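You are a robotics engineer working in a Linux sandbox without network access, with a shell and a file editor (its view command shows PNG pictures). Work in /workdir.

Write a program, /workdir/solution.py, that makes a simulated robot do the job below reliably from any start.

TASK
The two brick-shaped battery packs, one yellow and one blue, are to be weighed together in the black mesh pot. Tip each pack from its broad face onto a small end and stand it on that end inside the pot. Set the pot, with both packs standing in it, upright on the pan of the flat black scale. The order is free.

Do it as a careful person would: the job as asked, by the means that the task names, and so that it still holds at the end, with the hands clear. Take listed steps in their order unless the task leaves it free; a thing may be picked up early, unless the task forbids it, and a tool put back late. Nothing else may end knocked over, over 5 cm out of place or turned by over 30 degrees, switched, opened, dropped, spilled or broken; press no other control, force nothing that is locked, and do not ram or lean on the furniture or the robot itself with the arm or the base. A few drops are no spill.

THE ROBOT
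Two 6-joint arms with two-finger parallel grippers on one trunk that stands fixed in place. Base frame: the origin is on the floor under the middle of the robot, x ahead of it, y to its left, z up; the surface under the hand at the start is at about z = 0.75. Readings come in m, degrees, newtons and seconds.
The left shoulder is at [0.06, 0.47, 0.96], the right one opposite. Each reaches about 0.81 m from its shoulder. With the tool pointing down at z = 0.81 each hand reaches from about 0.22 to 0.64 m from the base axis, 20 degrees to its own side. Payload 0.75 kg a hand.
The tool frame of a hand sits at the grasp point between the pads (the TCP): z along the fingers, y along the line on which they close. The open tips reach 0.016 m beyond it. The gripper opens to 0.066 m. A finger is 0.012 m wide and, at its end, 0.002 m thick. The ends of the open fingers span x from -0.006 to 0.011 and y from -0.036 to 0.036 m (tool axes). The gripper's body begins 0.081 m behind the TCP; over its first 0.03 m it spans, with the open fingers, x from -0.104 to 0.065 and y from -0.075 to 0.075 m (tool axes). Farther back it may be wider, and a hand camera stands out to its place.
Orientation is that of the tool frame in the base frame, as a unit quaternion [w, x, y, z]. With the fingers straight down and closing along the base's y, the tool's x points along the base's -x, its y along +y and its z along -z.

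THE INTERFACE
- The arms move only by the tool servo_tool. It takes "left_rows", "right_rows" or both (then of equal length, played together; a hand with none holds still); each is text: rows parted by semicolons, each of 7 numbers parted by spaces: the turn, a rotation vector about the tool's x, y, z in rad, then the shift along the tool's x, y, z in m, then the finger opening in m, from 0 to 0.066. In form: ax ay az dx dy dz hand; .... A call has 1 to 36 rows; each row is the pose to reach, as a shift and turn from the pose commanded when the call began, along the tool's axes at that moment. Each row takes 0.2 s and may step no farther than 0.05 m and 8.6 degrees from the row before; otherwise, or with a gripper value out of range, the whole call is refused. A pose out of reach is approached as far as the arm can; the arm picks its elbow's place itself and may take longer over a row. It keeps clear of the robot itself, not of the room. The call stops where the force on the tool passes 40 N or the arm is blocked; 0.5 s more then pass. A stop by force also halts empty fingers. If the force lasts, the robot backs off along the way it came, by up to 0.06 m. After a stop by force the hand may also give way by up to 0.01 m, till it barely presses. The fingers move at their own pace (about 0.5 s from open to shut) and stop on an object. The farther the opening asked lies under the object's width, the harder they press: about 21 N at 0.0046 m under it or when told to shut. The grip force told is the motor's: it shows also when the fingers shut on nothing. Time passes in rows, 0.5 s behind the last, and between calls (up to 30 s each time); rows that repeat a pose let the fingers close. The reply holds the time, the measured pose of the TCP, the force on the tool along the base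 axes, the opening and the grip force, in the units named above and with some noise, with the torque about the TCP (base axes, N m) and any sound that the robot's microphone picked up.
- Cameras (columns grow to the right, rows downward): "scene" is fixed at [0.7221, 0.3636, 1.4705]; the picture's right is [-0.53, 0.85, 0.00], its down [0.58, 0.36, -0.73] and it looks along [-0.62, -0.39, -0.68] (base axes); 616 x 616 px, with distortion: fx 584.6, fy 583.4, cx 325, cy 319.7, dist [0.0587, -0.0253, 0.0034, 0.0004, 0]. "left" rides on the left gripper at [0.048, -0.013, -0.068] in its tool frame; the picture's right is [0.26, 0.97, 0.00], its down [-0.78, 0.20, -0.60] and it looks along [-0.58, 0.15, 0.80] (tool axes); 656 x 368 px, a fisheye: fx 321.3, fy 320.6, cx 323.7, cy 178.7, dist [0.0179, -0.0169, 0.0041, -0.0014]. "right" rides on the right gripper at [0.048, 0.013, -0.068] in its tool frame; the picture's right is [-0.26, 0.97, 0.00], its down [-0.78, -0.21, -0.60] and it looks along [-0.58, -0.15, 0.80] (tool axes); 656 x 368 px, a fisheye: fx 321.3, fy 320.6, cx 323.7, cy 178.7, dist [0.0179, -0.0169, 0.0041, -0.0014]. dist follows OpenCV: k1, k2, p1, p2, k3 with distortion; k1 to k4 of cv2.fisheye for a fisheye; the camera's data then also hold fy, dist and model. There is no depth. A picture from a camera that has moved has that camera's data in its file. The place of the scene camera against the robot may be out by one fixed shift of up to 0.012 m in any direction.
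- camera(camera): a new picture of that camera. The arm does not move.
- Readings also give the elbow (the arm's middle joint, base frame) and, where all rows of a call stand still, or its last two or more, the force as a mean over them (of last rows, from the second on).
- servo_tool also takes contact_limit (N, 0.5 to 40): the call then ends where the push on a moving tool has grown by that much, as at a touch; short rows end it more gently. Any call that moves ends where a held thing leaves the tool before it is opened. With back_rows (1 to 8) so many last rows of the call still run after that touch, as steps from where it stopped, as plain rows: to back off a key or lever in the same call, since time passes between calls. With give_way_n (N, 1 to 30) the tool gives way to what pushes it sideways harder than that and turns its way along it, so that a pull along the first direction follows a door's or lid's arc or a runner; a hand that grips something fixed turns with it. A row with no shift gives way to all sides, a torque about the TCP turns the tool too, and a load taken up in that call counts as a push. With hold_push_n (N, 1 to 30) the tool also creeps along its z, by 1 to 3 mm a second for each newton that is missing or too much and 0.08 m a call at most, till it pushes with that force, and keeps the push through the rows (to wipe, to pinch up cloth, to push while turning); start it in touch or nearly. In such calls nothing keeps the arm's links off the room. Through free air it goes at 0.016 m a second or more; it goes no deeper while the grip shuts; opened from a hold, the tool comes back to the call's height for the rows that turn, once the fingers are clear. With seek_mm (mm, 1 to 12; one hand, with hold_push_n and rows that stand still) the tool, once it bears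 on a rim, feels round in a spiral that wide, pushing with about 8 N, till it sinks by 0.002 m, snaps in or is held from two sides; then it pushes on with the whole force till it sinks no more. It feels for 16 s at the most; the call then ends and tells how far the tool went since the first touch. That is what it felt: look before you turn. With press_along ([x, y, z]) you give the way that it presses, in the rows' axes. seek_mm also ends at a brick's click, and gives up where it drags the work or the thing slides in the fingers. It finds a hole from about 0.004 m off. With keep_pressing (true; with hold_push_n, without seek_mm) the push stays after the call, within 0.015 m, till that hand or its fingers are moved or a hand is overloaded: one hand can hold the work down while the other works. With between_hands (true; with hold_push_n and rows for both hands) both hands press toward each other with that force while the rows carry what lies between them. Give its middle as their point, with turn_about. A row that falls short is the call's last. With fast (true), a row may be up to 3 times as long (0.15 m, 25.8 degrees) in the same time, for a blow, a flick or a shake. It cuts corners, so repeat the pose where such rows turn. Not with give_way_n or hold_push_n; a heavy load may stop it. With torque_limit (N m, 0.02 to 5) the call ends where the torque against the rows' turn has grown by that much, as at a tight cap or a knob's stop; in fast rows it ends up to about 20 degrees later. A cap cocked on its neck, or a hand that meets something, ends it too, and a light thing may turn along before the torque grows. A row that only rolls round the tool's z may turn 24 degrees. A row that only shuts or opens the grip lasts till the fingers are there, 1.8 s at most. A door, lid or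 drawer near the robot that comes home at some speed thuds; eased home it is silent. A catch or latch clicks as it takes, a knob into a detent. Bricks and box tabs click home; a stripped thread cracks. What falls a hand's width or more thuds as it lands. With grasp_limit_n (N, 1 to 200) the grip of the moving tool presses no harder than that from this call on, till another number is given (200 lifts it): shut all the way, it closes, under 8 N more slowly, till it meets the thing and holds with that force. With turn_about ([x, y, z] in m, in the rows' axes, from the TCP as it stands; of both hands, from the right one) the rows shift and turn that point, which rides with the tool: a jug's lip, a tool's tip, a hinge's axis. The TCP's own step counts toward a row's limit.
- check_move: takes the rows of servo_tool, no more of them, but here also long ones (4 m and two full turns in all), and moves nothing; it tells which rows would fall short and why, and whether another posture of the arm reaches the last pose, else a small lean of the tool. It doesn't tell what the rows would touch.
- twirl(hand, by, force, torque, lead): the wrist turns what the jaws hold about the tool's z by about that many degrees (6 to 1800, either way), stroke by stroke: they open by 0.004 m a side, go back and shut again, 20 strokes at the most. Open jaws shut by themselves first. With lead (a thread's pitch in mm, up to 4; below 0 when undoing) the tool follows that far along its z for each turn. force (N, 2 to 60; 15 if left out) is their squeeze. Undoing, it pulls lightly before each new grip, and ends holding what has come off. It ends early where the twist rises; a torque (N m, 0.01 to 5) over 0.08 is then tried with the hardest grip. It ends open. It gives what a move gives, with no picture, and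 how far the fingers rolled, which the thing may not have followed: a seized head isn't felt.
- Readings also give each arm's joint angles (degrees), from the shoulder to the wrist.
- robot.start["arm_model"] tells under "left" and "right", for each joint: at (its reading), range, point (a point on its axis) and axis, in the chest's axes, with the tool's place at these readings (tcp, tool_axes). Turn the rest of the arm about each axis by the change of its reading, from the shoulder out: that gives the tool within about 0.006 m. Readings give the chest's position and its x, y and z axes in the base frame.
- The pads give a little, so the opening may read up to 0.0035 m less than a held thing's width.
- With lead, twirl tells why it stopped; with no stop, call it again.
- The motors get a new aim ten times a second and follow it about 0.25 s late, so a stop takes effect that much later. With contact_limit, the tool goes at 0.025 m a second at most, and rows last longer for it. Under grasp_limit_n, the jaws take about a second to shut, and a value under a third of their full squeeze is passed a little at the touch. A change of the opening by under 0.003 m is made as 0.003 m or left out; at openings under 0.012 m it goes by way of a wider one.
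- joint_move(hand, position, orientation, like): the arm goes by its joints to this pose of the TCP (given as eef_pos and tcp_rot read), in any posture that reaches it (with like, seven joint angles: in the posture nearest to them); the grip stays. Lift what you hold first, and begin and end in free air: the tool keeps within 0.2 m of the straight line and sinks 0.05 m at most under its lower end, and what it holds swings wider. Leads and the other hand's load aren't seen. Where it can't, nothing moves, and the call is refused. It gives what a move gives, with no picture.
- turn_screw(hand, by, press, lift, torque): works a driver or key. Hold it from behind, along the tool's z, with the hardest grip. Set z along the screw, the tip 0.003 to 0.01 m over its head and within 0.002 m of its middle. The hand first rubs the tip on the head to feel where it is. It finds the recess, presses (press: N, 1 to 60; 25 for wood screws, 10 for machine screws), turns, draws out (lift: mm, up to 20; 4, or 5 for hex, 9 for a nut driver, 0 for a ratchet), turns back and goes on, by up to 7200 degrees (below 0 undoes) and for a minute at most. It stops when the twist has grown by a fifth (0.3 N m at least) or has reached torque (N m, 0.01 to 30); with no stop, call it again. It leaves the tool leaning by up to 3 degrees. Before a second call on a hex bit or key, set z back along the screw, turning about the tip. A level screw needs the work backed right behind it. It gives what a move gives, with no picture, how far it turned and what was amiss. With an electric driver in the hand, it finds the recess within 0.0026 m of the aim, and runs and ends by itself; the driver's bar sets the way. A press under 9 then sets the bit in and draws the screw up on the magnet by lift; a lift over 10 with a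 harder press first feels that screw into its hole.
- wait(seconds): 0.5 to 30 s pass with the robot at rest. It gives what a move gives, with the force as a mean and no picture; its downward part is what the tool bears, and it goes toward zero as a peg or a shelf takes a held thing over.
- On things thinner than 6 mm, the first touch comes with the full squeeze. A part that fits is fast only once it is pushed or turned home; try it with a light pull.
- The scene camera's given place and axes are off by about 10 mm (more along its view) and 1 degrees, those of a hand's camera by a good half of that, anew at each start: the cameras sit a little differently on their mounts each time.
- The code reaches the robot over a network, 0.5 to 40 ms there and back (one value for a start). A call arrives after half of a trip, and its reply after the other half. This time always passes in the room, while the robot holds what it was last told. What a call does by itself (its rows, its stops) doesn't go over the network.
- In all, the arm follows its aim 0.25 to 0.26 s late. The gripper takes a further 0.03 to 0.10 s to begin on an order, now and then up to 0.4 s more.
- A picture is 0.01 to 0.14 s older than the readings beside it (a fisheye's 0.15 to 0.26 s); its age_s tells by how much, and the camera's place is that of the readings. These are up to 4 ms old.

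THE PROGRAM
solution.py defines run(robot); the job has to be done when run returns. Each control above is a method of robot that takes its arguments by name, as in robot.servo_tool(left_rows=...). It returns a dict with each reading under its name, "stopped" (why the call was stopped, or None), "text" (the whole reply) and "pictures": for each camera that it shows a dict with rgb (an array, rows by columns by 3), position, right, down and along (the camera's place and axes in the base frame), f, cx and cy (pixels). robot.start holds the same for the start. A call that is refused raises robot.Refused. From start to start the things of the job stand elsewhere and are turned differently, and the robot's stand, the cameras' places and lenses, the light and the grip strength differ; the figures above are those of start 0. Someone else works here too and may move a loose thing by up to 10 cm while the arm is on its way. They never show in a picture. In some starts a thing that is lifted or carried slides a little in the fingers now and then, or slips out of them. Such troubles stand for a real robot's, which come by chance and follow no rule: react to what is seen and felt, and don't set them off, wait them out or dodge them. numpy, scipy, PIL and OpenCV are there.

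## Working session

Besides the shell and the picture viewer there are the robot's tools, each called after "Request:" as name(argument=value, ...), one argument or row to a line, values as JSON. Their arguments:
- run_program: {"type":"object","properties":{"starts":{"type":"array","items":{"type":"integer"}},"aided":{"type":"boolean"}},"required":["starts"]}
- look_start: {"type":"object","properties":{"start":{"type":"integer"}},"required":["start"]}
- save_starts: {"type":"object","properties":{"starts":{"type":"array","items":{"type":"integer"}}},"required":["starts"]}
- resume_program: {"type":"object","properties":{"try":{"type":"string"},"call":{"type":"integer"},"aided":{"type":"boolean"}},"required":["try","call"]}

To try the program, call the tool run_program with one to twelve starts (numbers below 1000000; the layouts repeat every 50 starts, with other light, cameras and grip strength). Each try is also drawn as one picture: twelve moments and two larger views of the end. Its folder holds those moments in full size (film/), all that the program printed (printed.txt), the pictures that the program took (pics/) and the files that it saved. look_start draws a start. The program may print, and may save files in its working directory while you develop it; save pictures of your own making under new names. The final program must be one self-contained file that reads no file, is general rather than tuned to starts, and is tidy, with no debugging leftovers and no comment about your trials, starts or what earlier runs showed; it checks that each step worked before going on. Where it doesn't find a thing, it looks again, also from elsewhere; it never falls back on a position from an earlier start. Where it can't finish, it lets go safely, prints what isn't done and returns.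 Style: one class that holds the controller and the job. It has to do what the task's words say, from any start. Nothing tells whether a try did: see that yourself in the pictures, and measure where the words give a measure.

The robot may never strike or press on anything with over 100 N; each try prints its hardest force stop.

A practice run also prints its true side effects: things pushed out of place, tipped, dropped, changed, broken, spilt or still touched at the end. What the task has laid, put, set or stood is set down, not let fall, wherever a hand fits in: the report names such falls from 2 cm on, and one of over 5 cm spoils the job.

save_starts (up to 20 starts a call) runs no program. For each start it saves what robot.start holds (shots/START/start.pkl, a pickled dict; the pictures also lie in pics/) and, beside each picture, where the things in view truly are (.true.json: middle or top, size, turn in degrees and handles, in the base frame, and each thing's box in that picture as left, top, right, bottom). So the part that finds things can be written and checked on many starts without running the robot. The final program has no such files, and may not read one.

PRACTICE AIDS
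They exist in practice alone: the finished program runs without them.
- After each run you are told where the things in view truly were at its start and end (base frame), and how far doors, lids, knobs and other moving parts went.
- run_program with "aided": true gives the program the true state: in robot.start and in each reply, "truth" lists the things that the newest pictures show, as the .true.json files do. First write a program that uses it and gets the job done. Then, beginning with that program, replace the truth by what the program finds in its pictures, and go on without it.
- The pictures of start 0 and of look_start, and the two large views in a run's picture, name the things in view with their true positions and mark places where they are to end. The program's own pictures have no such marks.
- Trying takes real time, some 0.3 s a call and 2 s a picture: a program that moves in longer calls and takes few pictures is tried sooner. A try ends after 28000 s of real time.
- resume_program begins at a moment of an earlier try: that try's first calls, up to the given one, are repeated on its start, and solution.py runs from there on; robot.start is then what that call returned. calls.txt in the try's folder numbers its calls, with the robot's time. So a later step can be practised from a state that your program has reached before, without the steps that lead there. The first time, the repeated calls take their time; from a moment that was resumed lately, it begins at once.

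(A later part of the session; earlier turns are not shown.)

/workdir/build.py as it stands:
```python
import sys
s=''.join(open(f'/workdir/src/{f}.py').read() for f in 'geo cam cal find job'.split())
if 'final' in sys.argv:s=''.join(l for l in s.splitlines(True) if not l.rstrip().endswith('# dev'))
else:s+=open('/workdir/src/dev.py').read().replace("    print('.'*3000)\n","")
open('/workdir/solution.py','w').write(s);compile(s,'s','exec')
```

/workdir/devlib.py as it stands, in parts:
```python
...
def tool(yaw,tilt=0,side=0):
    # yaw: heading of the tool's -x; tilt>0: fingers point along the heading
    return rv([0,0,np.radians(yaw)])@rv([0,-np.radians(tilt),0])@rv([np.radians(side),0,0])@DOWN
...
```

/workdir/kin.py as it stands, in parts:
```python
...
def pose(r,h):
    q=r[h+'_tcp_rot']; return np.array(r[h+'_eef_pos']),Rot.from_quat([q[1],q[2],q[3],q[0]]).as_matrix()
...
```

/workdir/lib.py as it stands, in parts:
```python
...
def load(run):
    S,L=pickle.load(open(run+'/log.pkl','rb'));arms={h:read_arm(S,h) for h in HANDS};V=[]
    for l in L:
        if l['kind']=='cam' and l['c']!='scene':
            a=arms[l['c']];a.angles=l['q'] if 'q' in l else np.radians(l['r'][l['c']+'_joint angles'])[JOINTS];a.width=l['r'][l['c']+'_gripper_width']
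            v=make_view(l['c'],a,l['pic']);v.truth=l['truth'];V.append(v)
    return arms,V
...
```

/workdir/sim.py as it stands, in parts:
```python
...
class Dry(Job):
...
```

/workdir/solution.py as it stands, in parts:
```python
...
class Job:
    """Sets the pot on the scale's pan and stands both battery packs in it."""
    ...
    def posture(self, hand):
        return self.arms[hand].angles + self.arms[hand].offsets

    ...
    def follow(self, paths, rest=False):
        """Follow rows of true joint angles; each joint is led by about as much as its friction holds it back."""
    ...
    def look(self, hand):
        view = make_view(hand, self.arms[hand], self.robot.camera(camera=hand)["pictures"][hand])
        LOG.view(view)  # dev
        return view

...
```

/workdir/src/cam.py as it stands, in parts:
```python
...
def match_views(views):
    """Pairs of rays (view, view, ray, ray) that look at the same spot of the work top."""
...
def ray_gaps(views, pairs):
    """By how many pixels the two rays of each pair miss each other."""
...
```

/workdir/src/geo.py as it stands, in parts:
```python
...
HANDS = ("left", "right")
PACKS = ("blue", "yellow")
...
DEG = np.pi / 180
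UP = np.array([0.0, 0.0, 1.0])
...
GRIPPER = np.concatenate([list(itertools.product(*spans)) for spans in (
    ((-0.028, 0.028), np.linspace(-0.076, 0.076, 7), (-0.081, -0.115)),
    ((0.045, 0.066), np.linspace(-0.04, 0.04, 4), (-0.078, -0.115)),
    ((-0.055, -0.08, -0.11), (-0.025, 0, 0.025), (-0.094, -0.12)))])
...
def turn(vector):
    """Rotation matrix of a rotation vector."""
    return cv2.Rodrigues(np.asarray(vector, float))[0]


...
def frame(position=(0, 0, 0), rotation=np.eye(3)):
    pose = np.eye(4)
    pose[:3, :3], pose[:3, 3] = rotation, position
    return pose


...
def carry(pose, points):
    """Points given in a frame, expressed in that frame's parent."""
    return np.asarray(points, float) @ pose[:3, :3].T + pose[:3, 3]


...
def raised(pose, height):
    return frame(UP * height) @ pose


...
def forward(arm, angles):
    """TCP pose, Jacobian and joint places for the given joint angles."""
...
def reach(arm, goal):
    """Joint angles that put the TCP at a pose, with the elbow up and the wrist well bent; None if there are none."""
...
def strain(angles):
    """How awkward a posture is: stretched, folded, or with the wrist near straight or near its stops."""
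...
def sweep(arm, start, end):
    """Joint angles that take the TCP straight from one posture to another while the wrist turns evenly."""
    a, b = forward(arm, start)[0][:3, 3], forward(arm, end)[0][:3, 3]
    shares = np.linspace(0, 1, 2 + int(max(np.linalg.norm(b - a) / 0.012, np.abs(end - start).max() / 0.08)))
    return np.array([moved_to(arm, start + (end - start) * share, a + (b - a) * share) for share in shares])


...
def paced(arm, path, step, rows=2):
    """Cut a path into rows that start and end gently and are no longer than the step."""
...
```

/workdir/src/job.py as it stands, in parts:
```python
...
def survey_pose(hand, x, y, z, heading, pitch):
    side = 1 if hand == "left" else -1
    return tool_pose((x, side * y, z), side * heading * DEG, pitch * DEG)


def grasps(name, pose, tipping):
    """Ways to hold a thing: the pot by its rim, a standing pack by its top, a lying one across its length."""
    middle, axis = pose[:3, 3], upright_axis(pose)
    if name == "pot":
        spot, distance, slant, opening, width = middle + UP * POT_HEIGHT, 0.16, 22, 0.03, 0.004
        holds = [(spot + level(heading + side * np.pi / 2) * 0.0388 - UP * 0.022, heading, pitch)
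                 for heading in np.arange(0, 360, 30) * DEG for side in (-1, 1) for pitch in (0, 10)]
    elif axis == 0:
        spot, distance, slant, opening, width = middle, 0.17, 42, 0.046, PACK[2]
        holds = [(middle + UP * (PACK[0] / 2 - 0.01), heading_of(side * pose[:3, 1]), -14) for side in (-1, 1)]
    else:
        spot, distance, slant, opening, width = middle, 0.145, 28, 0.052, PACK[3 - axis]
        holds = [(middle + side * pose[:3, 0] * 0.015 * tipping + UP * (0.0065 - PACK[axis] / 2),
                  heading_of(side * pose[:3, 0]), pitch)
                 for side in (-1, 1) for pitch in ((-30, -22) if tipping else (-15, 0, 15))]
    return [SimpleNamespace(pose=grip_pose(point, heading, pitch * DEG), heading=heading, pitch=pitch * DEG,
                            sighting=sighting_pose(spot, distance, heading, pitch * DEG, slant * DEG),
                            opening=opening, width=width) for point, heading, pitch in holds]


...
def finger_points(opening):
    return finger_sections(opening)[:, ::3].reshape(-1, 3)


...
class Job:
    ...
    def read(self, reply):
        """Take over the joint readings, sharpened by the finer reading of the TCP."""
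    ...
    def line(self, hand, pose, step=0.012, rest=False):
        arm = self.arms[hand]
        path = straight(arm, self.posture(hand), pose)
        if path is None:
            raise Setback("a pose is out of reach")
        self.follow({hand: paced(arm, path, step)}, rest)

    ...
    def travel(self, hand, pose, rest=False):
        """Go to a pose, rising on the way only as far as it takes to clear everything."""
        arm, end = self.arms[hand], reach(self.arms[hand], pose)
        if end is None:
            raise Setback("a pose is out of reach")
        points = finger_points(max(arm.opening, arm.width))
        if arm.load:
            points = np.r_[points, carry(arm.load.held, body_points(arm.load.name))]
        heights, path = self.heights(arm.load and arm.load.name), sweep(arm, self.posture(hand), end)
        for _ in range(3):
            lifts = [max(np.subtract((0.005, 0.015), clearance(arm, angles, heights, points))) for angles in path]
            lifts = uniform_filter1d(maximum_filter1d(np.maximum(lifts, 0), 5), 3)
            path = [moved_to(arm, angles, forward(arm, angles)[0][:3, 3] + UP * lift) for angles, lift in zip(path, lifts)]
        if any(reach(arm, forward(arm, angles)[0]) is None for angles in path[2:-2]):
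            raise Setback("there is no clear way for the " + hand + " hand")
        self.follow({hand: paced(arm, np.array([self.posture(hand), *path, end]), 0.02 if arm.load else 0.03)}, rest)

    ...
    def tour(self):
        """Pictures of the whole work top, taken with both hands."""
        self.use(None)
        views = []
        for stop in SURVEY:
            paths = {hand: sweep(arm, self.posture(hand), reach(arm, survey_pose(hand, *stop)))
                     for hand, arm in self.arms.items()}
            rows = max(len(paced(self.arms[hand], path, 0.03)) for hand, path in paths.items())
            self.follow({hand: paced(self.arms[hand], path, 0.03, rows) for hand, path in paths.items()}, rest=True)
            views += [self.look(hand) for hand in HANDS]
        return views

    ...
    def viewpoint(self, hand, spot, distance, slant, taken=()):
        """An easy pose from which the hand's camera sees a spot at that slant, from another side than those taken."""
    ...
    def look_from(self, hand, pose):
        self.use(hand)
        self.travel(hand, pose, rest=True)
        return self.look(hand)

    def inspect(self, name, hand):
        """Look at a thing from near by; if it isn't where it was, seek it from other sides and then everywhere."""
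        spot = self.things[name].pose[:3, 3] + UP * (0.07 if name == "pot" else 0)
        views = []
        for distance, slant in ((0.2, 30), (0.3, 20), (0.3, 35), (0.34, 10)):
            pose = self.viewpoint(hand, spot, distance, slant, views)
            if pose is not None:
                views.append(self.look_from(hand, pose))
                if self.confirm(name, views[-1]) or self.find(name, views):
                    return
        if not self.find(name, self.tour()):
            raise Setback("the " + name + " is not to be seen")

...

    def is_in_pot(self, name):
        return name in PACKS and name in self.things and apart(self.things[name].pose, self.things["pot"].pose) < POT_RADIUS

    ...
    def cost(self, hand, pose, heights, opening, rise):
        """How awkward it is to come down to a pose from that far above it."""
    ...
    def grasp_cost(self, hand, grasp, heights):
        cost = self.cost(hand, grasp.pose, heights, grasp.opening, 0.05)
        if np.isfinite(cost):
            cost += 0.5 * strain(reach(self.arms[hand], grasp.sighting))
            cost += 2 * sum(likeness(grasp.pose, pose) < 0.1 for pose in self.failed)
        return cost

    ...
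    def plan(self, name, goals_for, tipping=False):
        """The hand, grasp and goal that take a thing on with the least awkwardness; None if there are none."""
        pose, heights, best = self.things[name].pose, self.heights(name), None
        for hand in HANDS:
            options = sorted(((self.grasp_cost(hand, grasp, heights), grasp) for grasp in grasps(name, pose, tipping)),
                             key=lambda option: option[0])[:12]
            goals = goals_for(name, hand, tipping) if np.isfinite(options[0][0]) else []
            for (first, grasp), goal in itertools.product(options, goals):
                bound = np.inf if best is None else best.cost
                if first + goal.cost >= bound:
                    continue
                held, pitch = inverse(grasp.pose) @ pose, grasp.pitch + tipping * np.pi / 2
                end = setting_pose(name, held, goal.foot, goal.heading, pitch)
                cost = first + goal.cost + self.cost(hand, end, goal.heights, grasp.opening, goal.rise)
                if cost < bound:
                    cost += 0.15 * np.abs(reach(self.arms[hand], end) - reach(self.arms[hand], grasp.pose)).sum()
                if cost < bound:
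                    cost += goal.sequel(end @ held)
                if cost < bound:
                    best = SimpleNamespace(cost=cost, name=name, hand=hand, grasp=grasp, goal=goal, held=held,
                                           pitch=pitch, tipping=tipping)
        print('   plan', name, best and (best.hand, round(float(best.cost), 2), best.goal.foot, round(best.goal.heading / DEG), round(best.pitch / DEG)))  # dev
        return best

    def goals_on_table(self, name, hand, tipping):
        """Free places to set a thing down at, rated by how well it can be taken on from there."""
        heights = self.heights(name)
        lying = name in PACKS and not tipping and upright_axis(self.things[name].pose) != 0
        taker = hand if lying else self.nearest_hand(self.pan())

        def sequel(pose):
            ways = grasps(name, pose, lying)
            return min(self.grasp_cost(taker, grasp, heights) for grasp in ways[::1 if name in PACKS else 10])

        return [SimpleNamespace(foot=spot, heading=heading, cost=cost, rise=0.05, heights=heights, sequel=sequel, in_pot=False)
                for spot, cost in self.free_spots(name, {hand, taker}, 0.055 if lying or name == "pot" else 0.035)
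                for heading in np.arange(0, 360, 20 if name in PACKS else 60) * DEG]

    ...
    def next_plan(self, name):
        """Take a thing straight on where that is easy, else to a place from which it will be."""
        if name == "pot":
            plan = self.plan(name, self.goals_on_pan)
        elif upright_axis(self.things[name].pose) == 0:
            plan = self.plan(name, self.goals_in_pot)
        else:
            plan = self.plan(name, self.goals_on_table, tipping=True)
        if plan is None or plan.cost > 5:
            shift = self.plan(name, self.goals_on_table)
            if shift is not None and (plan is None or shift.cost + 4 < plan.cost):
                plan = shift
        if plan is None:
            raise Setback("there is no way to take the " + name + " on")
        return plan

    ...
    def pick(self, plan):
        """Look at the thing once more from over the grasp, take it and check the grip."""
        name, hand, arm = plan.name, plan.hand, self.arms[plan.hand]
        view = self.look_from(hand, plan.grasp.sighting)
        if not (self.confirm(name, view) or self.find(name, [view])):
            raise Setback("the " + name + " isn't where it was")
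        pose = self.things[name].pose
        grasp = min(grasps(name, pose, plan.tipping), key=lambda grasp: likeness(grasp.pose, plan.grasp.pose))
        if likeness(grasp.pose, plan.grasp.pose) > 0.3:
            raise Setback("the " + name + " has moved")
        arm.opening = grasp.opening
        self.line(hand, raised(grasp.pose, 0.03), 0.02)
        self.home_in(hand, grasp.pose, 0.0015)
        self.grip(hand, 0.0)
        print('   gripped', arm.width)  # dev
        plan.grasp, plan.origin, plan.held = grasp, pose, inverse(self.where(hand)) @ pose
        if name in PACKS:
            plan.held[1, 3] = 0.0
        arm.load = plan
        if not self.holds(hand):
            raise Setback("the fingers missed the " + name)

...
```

```bash
cd /workdir && python - <<'E'
s=open('src/job.py').read()
s=s.replace("for side in (-1, 1) for pitch in (0, 10)]","for side in (-1, 1) for pitch in (0, 10, 20)]")
s=s.replace('''                            opening=opening, width=width) for point''','''                            opening=opening, width=width, cost=(name == "pot") * (pitch / 20) ** 2) for point''')
s=s.replace('''        cost = self.cost(hand, grasp.pose, heights, grasp.opening, 0.05)
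        if np.isfinite(cost):
            cost += 0.5 * strain(reach(self.arms[hand], grasp.sighting))
''','''        cost = grasp.cost + self.cost(hand, grasp.pose, heights, grasp.opening, 0.05)
        if np.isfinite(cost):
            cost += 0.3 * min(strain(reach(self.arms[hand], grasp.sighting)), 4)
''')
s=s.replace('''        view = self.look_from(hand, plan.grasp.sighting)
''','''        sighting = plan.grasp.sighting
        if strain(reach(arm, sighting)) > 4:
            sighting = self.viewpoint(hand, self.middle(name), 0.18, 30)
        view = self.look_from(hand, sighting)
''')
s=s.replace('''        self.line(hand, raised(grasp.pose, 0.03), 0.02)
''','''        self.travel(hand, raised(grasp.pose, 0.04))
''')
s=s.replace('''        spot = self.things[name].pose[:3, 3] + UP * (0.07 if name == "pot" else 0)
        views = []
''','''        views = []
''').replace("self.viewpoint(hand, spot, distance, slant, views)","self.viewpoint(hand, self.middle(name), distance, slant, views)")
s=s.replace('''    def is_in_pot(self''','''    def middle(self, name):
        return self.things[name].pose[:3, 3] + UP * (0.07 if name == "pot" else 0)

    def is_in_pot(self''')
s=s.replace('''        if plan is None or plan.cost > 5:
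            shift = self.plan(name, self.goals_on_table)
            if shift is not None and (plan is None or shift.cost + 4 < plan.cost):''','''        if plan is None or plan.cost > 4:
            shift = self.plan(name, self.goals_on_table)
            if shift is not None and (plan is None or shift.cost + 3 < plan.cost):''')
s=s.replace("np.subtract((0.005, 0.015)","np.subtract((0.005, 0.018)")
s=s.replace('''options = sorted(((self.grasp_cost(hand, grasp, heights), grasp) for grasp in grasps(name, pose, tipping)),
                             key=lambda option: option[0])[:12]''','''options = sorted(((self.grasp_cost(hand, grasp, heights), grasp) for grasp in grasps(name, pose, tipping)),
                             key=lambda option: option[0])[:30]''')
s=s.replace('''            ways = grasps(name, pose, lying)
            return min(self.grasp_cost(taker, grasp, heights) for grasp in ways[::1 if name in PACKS else 10])
''','''            if name == "pot":
                return (np.linalg.norm(pose[:2, 3] - self.arms[taker].points[0, :2]) / 0.55) ** 8
            return min(self.grasp_cost(taker, grasp, heights) for grasp in grasps(name, pose, lying))
''').replace("np.arange(0, 360, 20 if name in PACKS else 60)","np.arange(0, 360, 20 if name in PACKS else 40)")
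open('src/job.py','w').write(s)
E
python sim.py | cut -c1-220
```

```text
0 OK  pot:r 0.8(368,-120) | blue:lT 1.8(270,19) | blue:rI 0.3 | yellow:rT 1.6(389,-270) | yellow:rI 0.3 513 2s []
1 OK  pot:r 1.4(368,-120) | blue:lT 1.5(300,29) | blue:rI 0.3 | yellow:rT 1.0(419,-330) | yellow:rI 0.4 517 2s []
2 OK  pot:l 1.9(289,39) | pot:r 0.4(368,-120) | blue:lT 1.8(270,19) | blue:rI 0.3 | yellow:rT 1.2(430,-439) | yellow:rI 0.4 601 5s []
3 OK  pot:l 2.1(340,39) | pot:r 0.5(418,-120) | blue:lT 1.9(319,19) | blue:rI 0.2 | yellow:rT 1.0(479,-289) | yellow:rI 0.4 593 4s []
4 OK  pot:l 2.3(340,39) | pot:r 0.5(418,-120) | blue:lT 2.3(319,19) | blue:rI 0.2 | yellow:rT 0.7(460,-389) | yellow:rI 0.4 637 5s []
5 OK  pot:r 0.6(368,-170) | blue:lT 1.7(280,29) | blue:rI 0.3 | yellow:rT 1.2(430,-439) | yellow:rI 0.4 509 2s []
6 OK  pot:r 2.4(368,-120) | blue:lT 1.6(270,19) | blue:rI 0.3 | yellow:rT 0.9(419,-270) | yellow:rI 0.3 523 2s []
7 OK  pot:r 0.9(418,-170) | blue:lT 1.2(319,0) | blue:rI 0.2 | yellow:rT 1.7(430,-439) | yellow:rI 0.4 508 2s []
8 OK  pot:r 3.6(368,-120) | blue:lT 1.9(300,29) | blue:rI 0.3 | yellow:rT 1.4(419,-409) | yellow:rI 0.4 542 2s []
9 OK  pot:r 2.5(368,-120) | blue:lT 1.9(270,19) | blue:rI 0.3 | yellow:rT 1.0(409,-270) | yellow:rI 0.3 535 2s []
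10 OK  pot:l 2.1(289,39) | pot:r 0.4(368,-120) | blue:lT 1.9(270,19) | blue:rI 0.3 | yellow:rT 1.0(430,-360) | yellow:rI 0.3 598 5s []
11 OK  pot:l 2.4(368,-70) | blue:lT 3.1(270,70) | blue:rI 1.1 | yellow:rT 1.0(469,-280) | yellow:rI 0.3 505 2s []
12 OK  pot:l 1.8(289,39) | pot:r 0.4(368,-120) | blue:lT 1.5(270,19) | blue:rI 0.3 | yellow:rT 1.1(419,-310) | yellow:rI 0.3 652 5s []
13 OK  pot:l 2.2(289,39) | pot:r 0.4(368,-120) | blue:lT 1.9(270,19) | blue:rI 0.3 | yellow:rT 0.7(490,-430) | yellow:rI 0.4 602 5s []
14 OK  pot:l 3.6(330,79) | pot:r 1.2(418,-70) | blue:lT 3.8(310,59) | blue:rI 2.4 | yellow:r 0.3(349,-259) | yellow:rT 1.2(389,-219) | yellow:rI 0.8 662 5s []
15 OK  pot:r 1.5(368,-120) | blue:lT 2.1(300,29) | blue:rI 0.3 | yellow:rT 0.8(449,-360) | yellow:rI 0.3 509 2s []
16 OK  pot:r 1.8(368,-120) | blue:lT 2.4(300,29) | blue:rI 0.5 | yellow:rT 2.9(400,-289) | yellow:rI 0.3 525 2s []
17 OK  pot:r 0.4(368,-120) | blue:lT 3.5(300,29) | blue:rI 0.5 | yellow:rT 0.7(449,-340) | yellow:rI 0.3 527 2s []
18 OK  pot:r 2.3(418,-120) | blue:lT 1.9(319,19) | blue:rI 0.2 | yellow:rT 0.7(449,-349) | yellow:rI 0.4 505 2s []
19 OK  pot:r 1.9(368,-70) | blue:lT 2.3(270,70) | blue:rI 1.1 | yellow:rT 1.3(379,-300) | yellow:rI 0.4 530 2s []
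20 OK  pot:r 0.6(368,-170) | blue:lT 1.0(280,29) | blue:rI 0.3 | yellow:r 3.3(370,-340) | yellow:rT 1.0(430,-319) | yellow:rI 0.4 579 2s []
21 OK  pot:r 1.2(368,-70) | blue:lT 2.1(270,70) | blue:rI 1.1 | yellow:rT 1.3(379,-239) | yellow:rI 0.4 504 2s []
22 OK  pot:r 1.9(418,-170) | blue:lT 1.8(349,-29) | blue:rI 0.2 | yellow:r 2.4(409,-340) | yellow:rT 1.2(449,-340) | yellow:rI 0.3 543 2s []
23 OK  pot:r 1.5(368,-120) | blue:lT 2.4(300,29) | blue:rI 0.5 | yellow:rT 1.0(449,-430) | yellow:rI 0.4 515 2s []
24 OK  pot:r 1.3(418,-120) | blue:lT 1.8(319,19) | blue:rI 0.2 | yellow:rT 0.7(460,-340) | yellow:rI 0.3 527 2s []
25 OK  pot:l 1.8(289,39) | pot:r 0.4(368,-120) | blue:lT 2.0(300,29) | blue:rI 0.5 | yellow:rT 1.0(400,-270) | yellow:rI 0.3 591 5s []
26 OK  pot:r 0.5(368,-120) | blue:l 0.1(400,180) | blue:lT 1.7(300,29) | blue:rI 0.5 | yellow:rT 1.0(439,-389) | yellow:rI 0.4 566 3s []
27 OK  pot:r 2.9(368,-170) | blue:lT 1.5(280,29) | blue:rI 0.3 | yellow:rT 1.0(439,-389) | yellow:rI 0.4 545 2s []
28 OK  pot:l 1.9(289,39) | pot:r 0.4(368,-120) | blue:lT 2.4(300,29) | blue:rI 0.5 | yellow:rT 0.7(439,-270) | yellow:rI 0.3 608 5s []
29 OK  pot:l 2.4(368,-70) | blue:lT 3.6(270,70) | blue:rI 1.1 | yellow:r 0.1(349,-239) | yellow:rT 0.8(370,-219) | yellow:rI 0.3 555 2s []
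```

```bash
cd /workdir && python build.py
```

```text
(no output)
```

Request:
run_program(
  starts=[0],
  aided=true,
)

```text
start 0: the program ran to its end; ended at 630 s after 301 calls; force stops 0; side effects: none; picture: runs/013_start0/film.png
truly, at the start (base frame, m): yellow battery pack middle [0.285, -0.329, 0.76], turned -138.0 degrees; pen pot top [0.244, 0.093, 0.754], turned -154.0 degrees; blue battery pack middle [0.277, 0.327, 0.76], turned -90.0 degrees; pen pot middle [0.244, 0.093, 0.799], turned -154.0 degrees; parts scale pan top [0.368, -0.12, 0.768], turned -90.0 degrees; parts scale middle [0.35, -0.12, 0.759], turned -90.0 degrees; parts scale tare button middle [0.264, -0.175, 0.769], slid to -0.0 (shut 0.0, open 0.002); orange propeller middle [0.523, -0.023, 0.753], turned 13.0 degrees; orange propeller middle [0.505, 0.025, 0.753], turned -62.0 degrees; brushless motor middle [0.499, 0.168, 0.762], turned -70.0 degrees; brushless motor middle [0.512, 0.119, 0.762], turned -25.0 degrees; brushless motor middle [0.531, 0.074, 0.762], turned -170.0 degrees; usb stick middle [0.593, -0.005, 0.754], turned -75.0 degrees; brushless motor middle [0.549, 0.166, 0.762], turned 60.0 degrees; throttle dial middle [0.682, -0.226, 0.787], turned to 0.0 degrees (shut 0.0, open 180.0); steel parts dish middle [0.638, 0.1, 0.771], turned -90.0 degrees
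truly, at the end (base frame, m): yellow battery pack middle [0.391, -0.148, 0.807], turned 95.0 degrees; pen pot top [0.379, -0.131, 0.772], turned 170.0 degrees; blue battery pack middle [0.364, -0.116, 0.807], turned -85.0 degrees; pen pot middle [0.379, -0.131, 0.817], turned 170.0 degrees; parts scale pan top [0.368, -0.12, 0.768], turned -90.0 degrees; vented cover middle [0.369, 0.67, 0.796], turned -90.0 degrees; drone frame middle [0.365, 0.687, 0.78], turned -90.0 degrees; parts scale tare button middle [0.264, -0.175, 0.769], slid to -0.0 (shut 0.0, open 0.002); keypad zero key middle [0.573, 0.447, 0.755], slid to -0.0 (shut 0.0, open 0.001); right arrow key middle [0.572, 0.481, 0.755], slid to -0.0 (shut 0.0, open 0.001); keypad point key middle [0.574, 0.419, 0.755], slid to -0.0 (shut 0.0, open 0.001); down arrow key middle [0.571, 0.5, 0.755], slid to -0.0 (shut 0.0, open 0.001); left arrow key middle [0.571, 0.518, 0.755], slid to -0.0 (shut 0.0, open 0.001); keypad enter key middle [0.584, 0.401, 0.756], slid to -0.0 (shut 0.0, open 0.001); right control key middle [0.569, 0.548, 0.755], slid to -0.0 (shut 0.0, open 0.001); keypad one key middle [0.591, 0.457, 0.756], slid to -0.0 (shut 0.0, open 0.001)
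truly, parts that move: parts scale tare button slides from 0 (shut) to 2 (open) mm: -0 at the start, -0 to -0 on the way, -0 at the end; throttle dial turns from 0 (shut) to 180 (open) degrees: 0 at the start, 0 to 0 on the way, 0 at the end; keypad point key slides from 0 (shut) to 1 (open) mm: -0 at the start, -0 to -0 on the way, -0 at the end; keypad enter key slides from 0 (shut) to 1 (open) mm: -0 at the start, -0 to -0 on the way, -0 at the end; keypad zero key slides from 0 (shut) to 1 (open) mm: -0 at the start, -0 to -0 on the way, -0 at the end; right arrow key slides from 0 (shut) to 1 (open) mm: -0 at the start, -0 to -0 on the way, -0 at the end; keypad three key slides from 0 (shut) to 1 (open) mm: -0 at the start, -0 to -0 on the way, -0 at the end; keypad two key slides from 0 (shut) to 1 (open) mm: -0 at the start, -0 to -0 on the way, -0 at the end
35 0.27] yellow [ 400 -270  783] up 0 fit 0.59 err [-0.5 11.7 -1.6] tilt 90
Setback: the yellow has moved
  #190 t432 confirm yellow [ 400 -270  783] up 0 fit 0.61 err [-0.7 11.3 -1.2] tilt 90
   plan yellow ('right', 0.35, array([ 0.38, -0.12,  0.78]), 139, -14)
  #192 t437 confirm yellow [ 402 -272  780] up 0 fit 0.71 err [ 1.1  9.6 -4. ] tilt 90
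   home [-1.1 -1.8 -0.6] [ 1.3 -0.   0.6] [ 0.1 -0.5 -0.1]
   gripped 0.0192
   slide yellow [ 0.3  -0.02  3.41] [1.2  0.95 1.86] 0.55 [0.08]
  #198 t450 held yellow [ 378 -123  919] up 0 fit 0.55 err [-4.9 12.2 -8. ] tilt 91
  #198 t450 confirm pot [ 364 -112  772] up 2 fit 0.55 err [-5.  10.4  4.5] tilt 0
   home [ 1.3 -2.4 -0.7] [-0.6  0.7  0.6] [-0.   0.   0.2]
   home [-2.3 -1.1 -6.7] [ 2.8 -0.5  3.8] [1.2 1.4 3. ] [ 0.5 -0.2 -0.4] [-0.1  0.1 -0.1]
   home [-1.   0.4 -2.1] [-0.1 -0.3  0.5] [-0.4 -0.1 -0. ]
   home [-0.2 -0.7 -0.1] [ 0.1  0.1 -0. ]
   set [-0.54 -0.54  1.66] 0.0192
  #212 t472 confirm yellow [ 386 -137  807] up 0 fit 0.41 err [-4.1 10.5  0.7] tilt 90
  #212 t472 find [0.26 0.17] yellow [ 386 -135  802] up 0 fit 0.41 err [-4.1 12.8 -4.2] tilt 90
  #214 t478 confirm yellow [ 378 -115  814] up 0 fit 0.39 err [-12.1  32.6   7.8] tilt 90
  #214 t478 find [0.18 0.13] yellow [ 387 -132  803] up 0 fit 0.23 err [-3.1 15.  -3.2] tilt 90
  #216 t483 confirm yellow [ 380 -128  817] up 0 fit 0.41 err [-10.   19.2  10.2] tilt 90
  #216 t483 find [0.21 0.13] yellow [ 386 -135  805] up 0 fit 0.35 err [-4.6 12.  -2. ] tilt 90
  #218 t488 confirm yellow [ 381 -132  801] up 0 fit 0.53 err [-9.9 15.8 -5.6] tilt 90
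  #218 t488 find [0.21 0.13] yellow [ 386 -135  805] up 0 fit 0.35 err [-4.6 12.  -2. ] tilt 90
  #255 t547 find [0.17 0.11] yellow [ 388 -134  804] up 0 fit 0.36 err [-2.6 13.4 -2.4] tilt 90
Setback: the yellow is not to be seen
  #257 t552 confirm yellow [ 374 -112  814] up 0 fit 0.35 err [-16.3  35.3   7.3] tilt 90
  #259 t558 confirm yellow [ 390 -134  806] up 0 fit 0.37 err [-0.2 13.7 -0.3] tilt 90
  #262 t567 confirm yellow [ 382 -130  814] up 0 fit 0.41 err [-8.7 17.6  7.3] tilt 90
  #262 t567 find [0.18 0.11] yellow [ 386 -135  807] up 0 fit 0.28 err [-5.  12.2  0.8] tilt 90
  #264 t572 confirm yellow [ 380 -131  803] up 0 fit 0.55 err [-10.1  16.2  -3.7] tilt 90
  #264 t572 find [0.18 0.11] yellow [ 386 -135  807] up 0 fit 0.28 err [-5.  12.2  0.8] tilt 90
  #301 t630 find [0.2 0.1] yellow [ 388 -134  805] up 0 fit 0.33 err [-2.3 13.3 -1.8] tilt 90
Setback: the yellow is not to be seen
Done.
```

```bash
cd /workdir && sed -n 6,72p runs/013_start0/printed.txt | cut -c1-200
```

```text
  #36 t51 found scale [ 349 -114  767] up 2 fit 0.74 err [-0.4  5.2 -0.1] tilt 0
  #36 t51 found pot [244  91 752] up 2 fit 0.82 err [ 0.1 -1.9  2.2] tilt 0
  #36 t51 found blue [276 322 759] up 2 fit 0.67 err [-0.  -4.  -0.6] tilt 0
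  #72 t112 find [] scale [ 345 -111  766] up 2 fit 0.74 err [-4.8  8.7 -1.2] tilt 0
  #72 t112 find [0.68] pot [242  89 751] up 2 fit 0.79 err [-1.3 -3.1  2. ] tilt 0
  #72 t112 find [0.63 0.56] blue [276 321 757] up 2 fit 0.72 err [-0.8 -5.7 -2.7] tilt 0
  #72 t112 find [0.35 0.32] yellow [ 285 -320  759] up 2 fit 0.53 err [ 0.3  8.5 -0.2] tilt 0
calibrated 1438
  #72 t112 found scale [ 344 -110  767] up 2 fit 0.74 err [-5.5  9.2 -0. ] tilt 0
  #72 t112 found pot [242  88 748] up 2 fit 0.81 err [-1.5 -4.2 -1.6] tilt 0
  #72 t112 found blue [277 322 756] up 2 fit 0.71 err [ 0.3 -4.7 -4. ] tilt 0
  #72 t112 found yellow [ 284 -320  760] up 2 fit 0.53 err [-0.1  8.8  0.6] tilt 0
   plan pot ('right', 0.66, array([ 0.36, -0.11,  0.77]), 0, 10)
  #74 t130 confirm pot [234 100 744] up 2 fit 0.58 err [-9.1  7.3 -5.3] tilt 0
   home [-1.4 -0.2 -1.4] [-0.2  0.3  0.3] [0.1 0.  0.1]
   gripped 0.0039
   home [-1.1 -1.2 -1.2] [-0.1  0.2  0.2]
   set [-0.01  1.09  2.96] 0.0038
  #85 t152 confirm pot [ 362 -110  771] up 2 fit 0.66 err [-7.2 12.1  3.6] tilt 0
   plan blue ('left', 7.86, array([0.3 , 0.03, 0.75]), 260, 60)
   plan blue ('left', 6.9, array([0.34, 0.28, 0.75]), 260, -15)
  #88 t162 confirm blue [277 322 753] up 2 fit 0.75 err [ 0.7 -4.6 -6.8] tilt 0
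   home [-1.2  2.2 -2. ] [-2.   3.3 -0.8] [-1.3  2.7 -0.6] [-1.3  2.7 -0.7] [1.  0.5 0.2]
   gripped 0.0255
   slide blue [-7.7  -0.91 11.07] [-0.93 -0.97  1.46] 0.5 [0.33]
  #97 t177 held blue [296  16 807] up 0 fit 0.50 err [ -7.3 -22.6  -4.8] tilt 90
   home [-0.6  0.6 -0.4] [-0. -0.  0.]
   set [-1.6   1.02  1.52] 0.0253
  #103 t190 confirm blue [304  30 784] up 0 fit 0.61 err [-3.3 -6.5 -0.8] tilt 90
   plan blue ('right', 0.3, array([ 0.38, -0.12,  0.78]), 140, -14)
  #107 t207 confirm blue [300  43 783] up 0 fit 0.61 err [-8.   6.2 -1.2] tilt 90
Setback: the blue has moved
  #111 t222 confirm blue [304  32 783] up 0 fit 0.71 err [-3.8 -4.1 -1.7] tilt 90
   plan blue ('right', 0.47, array([ 0.38, -0.12,  0.78]), 140, -14)
  #115 t235 confirm blue [300  46 785] up 0 fit 0.63 err [-7.5  9.   0.7] tilt 90
Setback: the blue has moved
  #119 t249 confirm blue [303  34 785] up 0 fit 0.70 err [-4.5 -2.3  0.3] tilt 90
   plan blue ('right', 0.69, array([ 0.38, -0.12,  0.78]), 140, -14)
  #122 t262 confirm blue [300  48 783] up 0 fit 0.62 err [-7.6 11.3 -1.8] tilt 90
Setback: the blue has moved
  #125 t274 confirm blue [302  35 787] up 0 fit 0.69 err [-5.5 -1.1  2.5] tilt 90
   plan blue ('right', 1.15, array([ 0.35, -0.1 ,  0.78]), -40, -14)
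  #128 t285 confirm blue [298  42 780] up 0 fit 0.65 err [-9.6  5.7 -4.2] tilt 90
   home [-0.9 -1.  -2.2] [0.  0.7 2.9] [ 0.8 -0.7 -1.9] [-0.5 -0.  -1.6] [ 0.3 -0.1 -0.2]
   gripped 0.0195
   slide blue [-1.15  0.6   4.53] [2.02 1.81 3.04] 0.68 [0.3]
  #136 t299 held blue [348 -98 919] up 0 fit 0.68 err [-6.3 11.  -8. ] tilt 90
  #136 t299 confirm pot [ 363 -109  773] up 2 fit 0.59 err [-6.4 13.6  5.2] tilt 0
   home [-0.6 -0.3 -2.2] [-0.4  0.3  0.1]
   home [-0.1 -0.5 -2.2] [-0.3  0.   0.1]
   home [ 0.6 -0.6 -2.7] [0.7 0.3 1.2] [-0.4  0.3 -0.1]
   home [ 1.  -0.6  0.3] [-0.3 -0.1 -0.1]
   set [ 0.15 -0.28  2.86] 0.0193
  #146 t317 confirm blue [346 -95 810] up 0 fit 0.75 err [-7.1 13.   3.8] tilt 90
   plan yellow ('right', 7.88, array([ 0.4 , -0.27,  0.75]), 120, 60)
   plan yellow ('right', 6.52, array([ 0.39, -0.38,  0.75]), 20, -15)
  #148 t322 confirm yellow [ 284 -321  758] up 2 fit 0.50 err [-0.4  7.4 -1.7] tilt 0
  #148 t322 find [0.45 0.43] yellow [ 284 -321  758] up 2 fit 0.50 err [-0.3  7.4 -1.7] tilt 0
   home [ 0.3 -1.7 -1.6] [-0.9 -2.3 -0.5] [ 0.1 -0.9  0.3] [-0.4  0.3  0.1]
   gripped 0.0252
   slide yellow [-0.03  0.44  2.1 ] [-0.5   6.27  0.07] 0.39 [0.36]
  #155 t337 held yellow [ 398 -266  805] up 0 fit 0.39 err [-2.8 12.3 -2.3] tilt 91
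   home [ 1.3 -1.4 -0.5] [-0.6  0.1 -0.2]
   set [-0.    0.1   1.15] 0.0252
  #161 t349 confirm yellow [ 397 -269  778] up 0 fit 0.54 err [-3.5 12.5 -6.9] tilt 90
  #161 t349 find [0.32 0.1 ] yellow [ 397 -264  775] up 0 fit 0.49 err [-3.3 17.1 -9.6] tilt 90
   plan yellow ('right', 0.62, array([ 0.38, -0.12,  0.78]), 139, -14)
```

View /workdir/runs/013_start0/film.png

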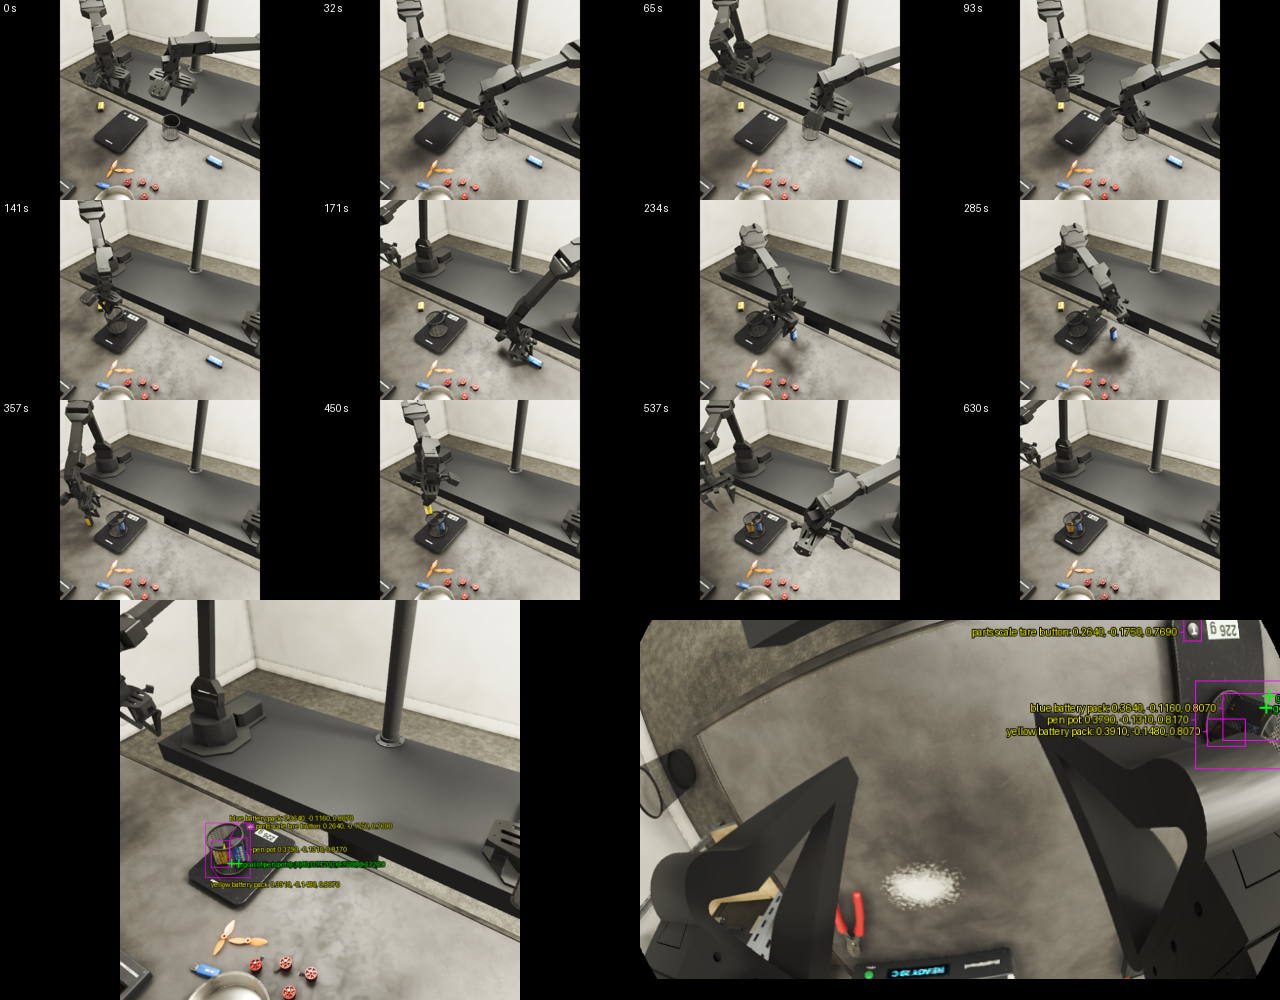

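```bash
cd /workdir && cat > e1.py <<'E'
exec(open('lib.py').read())
run=sys.argv[1]
arms,V,T,M,C=pickle.load(open(f'runs/{run}/job.pkl','rb'))
V=[v for v in V if v.opening>.06]
if not os.path.exists(f'runs/{run}/pairs.pkl'):
    V=V[:24]+[v for v in V[24:] if not any(np.abs(v.angles-u.angles).max()<.03 and u.hand==v.hand for u in V if u.n<v.n)]
    pickle.dump((V,match_views(V)),open(f'runs/{run}/pairs.pkl','wb'))
V,P=pickle.load(open(f'runs/{run}/pairs.pkl','rb'))
g=ray_gaps(V,P);hand=np.array([v.hand=='left' for v in V])
print(len(V),len(g))
for nm,m in (('LL',hand[P[0]]&hand[P[1]]),('RR',~hand[P[0]]&~hand[P[1]]),('LR',hand[P[0]]!=hand[P[1]])):
    s=(P[1]<24);print(nm,(m&s).sum(),np.median(np.abs(g[m&s])),(m&~s).sum(),np.median(np.abs(g[m&~s])))
for h,a in arms.items():print(h,a.offsets/DEG,a.scaled[6:9]*8,a.scaled[9:]*.5)
def torques(arm,q):
    pose,J,pl=forward(arm,q);ax=J[3:].T
    ms=[(1,(pl[1]+pl[2])/2,.8),(2,(pl[2]+pl[4])/2,.7),(5,carry(pose,(0,0,-.12)),.9)]
    return np.array([sum(m*np.cross(c-pl[j],-UP*9.8)@ax[j] for k,c,m in ms if k>=j) for j in range(6)])
for v in V:v.tq=torques(arms[v.hand],v.angles)
print(np.array([v.tq for v in V]).std(0),np.array([v.tq for v in V]).mean(0))
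def fit(extra,sel=None):
    sp=np.r_[np.radians([1,1,1,3,1.5,4]),[.008]*3,[.5*DEG]*3,np.radians([0,.3,.5,1,1,0])*extra[0],np.radians([0,0,0,1,1,0])*extra[1]]
    Q=P if sel is None else [c[sel] for c in P]
    def ap(x):
        for h,p in zip(HANDS,x.reshape(2,-1)*sp):
            a=arms[h];mt=a.seat@frame(p[6:9],turn(p[9:12]))
            for v in V:
                if v.hand==h:v.tool=forward(a,v.angles+p[:6]+p[12:18]*v.tq+p[18:]*np.tanh(v.tq/.05))[0]@v.slack;v.pose=v.tool@mt
    x0=np.concatenate([np.r_[arms[h].scaled,np.zeros(12)] for h in HANDS]);x=x0.copy()
    def f(x,w):ap(x);return np.r_[ray_gaps(V,Q)*w,x,(x-x0).reshape(2,-1)[:,6:9].ravel()*8]
    for s in(3,1.5,1,.7,.7):
        ap(x);w=.5/s/(1+(.5*ray_gaps(V,Q)/s)**2);x=least_squares(f,x,args=(w,),max_nfev=4).x
    ap(x);g=np.abs(ray_gaps(V,P));print(extra,'median',np.median(g),'survey',np.median(g[P[1]<24]),'other',np.median(g[P[1]>=24]))
    for p in x.reshape(2,-1)*sp:print('   ',p[:6]/DEG,p[6:9]*1000,p[9:12]/DEG,p[13:17]/DEG,p[21:23]/DEG)
if __name__=='__main__':
  for e in((0,0),(1,0),(1,1)):fit(e)
E
time python e1.py 013_start0
```

```text
77 14032
LL 681 0.24669100788008175 2948 0.7433782555264052
RR 921 0.2745919766222451 9326 0.9396826657262654
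LR 14 5.404913090266865 142 4.176508569890499
left [-0.55  0.56  0.1   3.08 -0.76  3.99] [-3.25  0.53 14.78] [0.19 0.14 0.05]
right [ 0.19 -0.17 -0.12  4.08 -0.61 -6.87] [  4.47   1.73 -10.31] [-0.39  0.18  0.02]
[0.   1.43 0.29 0.14 0.1  0.  ] [ 0.    5.83  3.4   0.02 -0.04  0.  ]
(0, 0) median 0.26214398782156917 survey 0.24652131740686906 other 0.26540661415727357
    [-1.29  0.24  0.24  3.09 -0.75  3.98] [-3.33  0.39 14.85] [0.18 0.15 0.04] [-0. -0. -0.  0.] [-0. -0.]
    [-1.28  0.28 -0.21  4.07 -0.55 -6.64] [  4.82   3.04 -10.54] [-0.27  0.22 -0.14] [0. 0. 0. 0.] [0. 0.]
(1, 0) median 0.25659949995482695 survey 0.23714851391056907 other 0.2593530665584832
    [-1.32  0.14  0.46  3.08 -0.73  3.95] [-3.11  0.46 14.83] [0.2  0.14 0.01] [ 0.01 -0.06  0.07 -0.01] [ 0. -0.]
    [-1.29  0.62 -0.31  4.07 -0.54 -6.67] [  4.8    2.81 -10.5 ] [-0.28  0.22 -0.13] [-0.03 -0.03 -0.02  0.04] [0. 0.]
(1, 1) median 0.2549249459698417 survey 0.23997202105802196 other 0.2574365800982607
    [-1.33  0.15  0.45  3.08 -0.73  3.95] [-3.11  0.46 14.86] [0.21 0.14 0.  ] [ 0.01 -0.06  0.04 -0.03] [0.01 0.  ]
    [-1.29  0.65 -0.32  4.07 -0.54 -6.67] [  4.79   2.76 -10.43] [-0.28  0.22 -0.13] [-0.03 -0.03  0.11  0.04] [-0.02  0.  ]
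real	0m41.826s
user	0m58.484s
sys	0m0.616s
```

```bash
cd /workdir && cat > stops.py <<'E'
INNER=[(0.30,0.20,1.00,0,-20),(0.44,0.22,0.97,-150,-15),(0.36,0.06,0.92,-150,-14),(0.42,0.20,0.95,-90,10),(0.34,0.08,0.93,-100,50),(0.40,0.05,0.93,-60,25),(0.32,0.17,0.94,-40,-15),(0.33,0.05,0.97,-20,10),(0.28,0.0,0.93,0,0),(0.24,0.0,0.99,0,15),(0.35,0.02,0.92,30,-10),(0.42,0.12,0.93,0,40),(0.44,0.18,0.97,100,-15),(0.34,0.17,0.95,30,0)]
OUTER=[(0.28,0.36,1.00,0,-20),(0.30,0.40,0.93,-50,0),(0.45,0.38,0.97,-110,-10),(0.44,0.40,0.92,-140,-25),(0.48,0.42,0.93,-30,35),(0.50,0.42,1.05,-20,10),(0.50,0.38,0.93,0,-20),(0.30,0.38,0.92,0,-28),(0.40,0.40,0.92,50,-25),(0.38,0.38,0.95,100,-5),(0.38,0.40,0.95,10,30),(0.40,0.42,1.08,0,-10),(0.28,0.44,0.95,-30,-20),(0.28,0.44,0.99,0,-10)]
E
cat > d5.py <<'E'
exec(open('sim.py').read().split("if __name__")[0]);exec(open('stops.py').read())
j=Dry(0)
def check(L,R):
    q={h:a.angles for h,a in j.arms.items()}
    for l,r in zip(L,R):
        e={h:reach(j.arms[h],survey_pose(h,*s)) for h,s in zip(HANDS,(l,r))}
        if any(v is None for v in e.values()):print('unreachable',l,r,[v is None for v in e.values()]);continue
        P={h:sweep(j.arms[h],q[h],e[h]) for h in HANDS};n=max(len(paced(j.arms[h],p,.03)) for h,p in P.items());P={h:paced(j.arms[h],p,.03,n) for h,p in P.items()}
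        def pts(h,a):
            pose,_,pl=forward(j.arms[h],a);return np.r_[carry(pose,GRIPPER),carry(pose,finger_points(.066)),np.linspace(pl[2],pl[4],6)]
        A=[[pts(h,a) for a in P[h]] for h in HANDS]
        d=min(np.linalg.norm(a[:,None]-b,axis=2).min() for a,b in zip(*A));allp=np.concatenate(A[0]+A[1])
        print(l,n,'gap %.2f minz %.3f maxx %.2f maxy %.2f'%(d,allp[:,2].min(),allp[:,0].max(),np.abs(allp[:,1]).max()),'strain %.1f'%strain(e['left']));q=e
if __name__=='__main__':check(INNER+OUTER,OUTER+INNER)
E
python d5.py
```

```text
(0.3, 0.2, 1.0, 0, -20) 11 gap 0.11 minz 0.979 maxx 0.45 maxy 0.46 strain 0.0
(0.44, 0.22, 0.97, -150, -15) 28 gap 0.40 minz 0.914 maxx 0.50 maxy 0.48 strain 0.0
(0.36, 0.06, 0.92, -150, -14) 13 gap 0.23 minz 0.904 maxx 0.53 maxy 0.48 strain 0.0
(0.42, 0.2, 0.95, -90, 10) 13 gap 0.24 minz 0.905 maxx 0.53 maxy 0.45 strain 0.0
(0.34, 0.08, 0.93, -100, 50) 23 gap 0.39 minz 0.898 maxx 0.52 maxy 0.53 strain 0.0
(0.4, 0.05, 0.93, -60, 25) 14 gap 0.35 minz 0.908 maxx 0.60 maxy 0.53 strain 0.0
(0.32, 0.17, 0.94, -40, -15) 10 gap 0.35 minz 0.912 maxx 0.64 maxy 0.51 strain 0.0
(0.33, 0.05, 0.97, -20, 10) 9 gap 0.28 minz 0.905 maxx 0.64 maxy 0.46 strain 0.0
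(0.28, 0.0, 0.93, 0, 0) 11 gap 0.28 minz 0.905 maxx 0.52 maxy 0.53 strain 0.0
(0.24, 0.0, 0.99, 0, 15) 12 gap 0.26 minz 0.906 maxx 0.51 maxy 0.53 strain 0.0
(0.35, 0.02, 0.92, 30, -10) 18 gap 0.24 minz 0.904 maxx 0.47 maxy 0.50 strain 0.1
(0.42, 0.12, 0.93, 0, 40) 12 gap 0.27 minz 0.904 maxx 0.53 maxy 0.50 strain 0.0
(0.44, 0.18, 0.97, 100, -15) 21 gap 0.40 minz 0.912 maxx 0.53 maxy 0.51 strain 0.0
(0.34, 0.17, 0.95, 30, 0) 14 gap 0.46 minz 0.934 maxx 0.51 maxy 0.52 strain 0.0
(0.28, 0.36, 1.0, 0, -20) 11 gap 0.41 minz 0.935 maxx 0.45 maxy 0.51 strain 0.0
(0.3, 0.4, 0.93, -50, 0) 28 gap 0.40 minz 0.914 maxx 0.50 maxy 0.48 strain 0.2
(0.45, 0.38, 0.97, -110, -10) 13 gap 0.23 minz 0.904 maxx 0.53 maxy 0.48 strain 0.0
(0.44, 0.4, 0.92, -140, -25) 13 gap 0.24 minz 0.905 maxx 0.53 maxy 0.45 strain 0.0
(0.48, 0.42, 0.93, -30, 35) 23 gap 0.39 minz 0.898 maxx 0.52 maxy 0.53 strain 0.9
(0.5, 0.42, 1.05, -20, 10) 14 gap 0.35 minz 0.908 maxx 0.60 maxy 0.53 strain 0.0
(0.5, 0.38, 0.93, 0, -20) 10 gap 0.35 minz 0.912 maxx 0.64 maxy 0.51 strain 0.0
(0.3, 0.38, 0.92, 0, -28) 9 gap 0.28 minz 0.905 maxx 0.64 maxy 0.46 strain 0.0
(0.4, 0.4, 0.92, 50, -25) 11 gap 0.28 minz 0.905 maxx 0.52 maxy 0.53 strain 0.0
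(0.38, 0.38, 0.95, 100, -5) 12 gap 0.26 minz 0.906 maxx 0.51 maxy 0.53 strain 0.0
(0.38, 0.4, 0.95, 10, 30) 18 gap 0.24 minz 0.904 maxx 0.47 maxy 0.50 strain 0.6
(0.4, 0.42, 1.08, 0, -10) 12 gap 0.27 minz 0.904 maxx 0.53 maxy 0.50 strain 0.0
(0.28, 0.44, 0.95, -30, -20) 21 gap 0.40 minz 0.912 maxx 0.53 maxy 0.51 strain 0.0
(0.28, 0.44, 0.99, 0, -10) 14 gap 0.46 minz 0.934 maxx 0.51 maxy 0.52 strain 0.0
```

```bash
cd /workdir && sed -i 's/(0.50,0.38,0.93,0,-20)/(0.45,0.38,0.93,0,-20)/; s/(0.50,0.42,1.05,-20,10)/(0.48,0.42,1.05,-20,10)/' stops.py && python build.py && cat stops.py >> solution.py && cat >> solution.py <<'E'

def long_tour(self):
    for stops in zip(INNER+OUTER,OUTER+INNER):
        paths={h:sweep(self.arms[h],self.posture(h),reach(self.arms[h],survey_pose(h,*s))) for h,s in zip(HANDS,stops)}
        rows=max(len(paced(self.arms[h],p,.03)) for h,p in paths.items())
        self.follow({h:paced(self.arms[h],p,.03,rows) for h,p in paths.items()},rest=True)
        [self.look(h) for h in HANDS]
Job.run=long_tour
E
```

```text
(no output)
```

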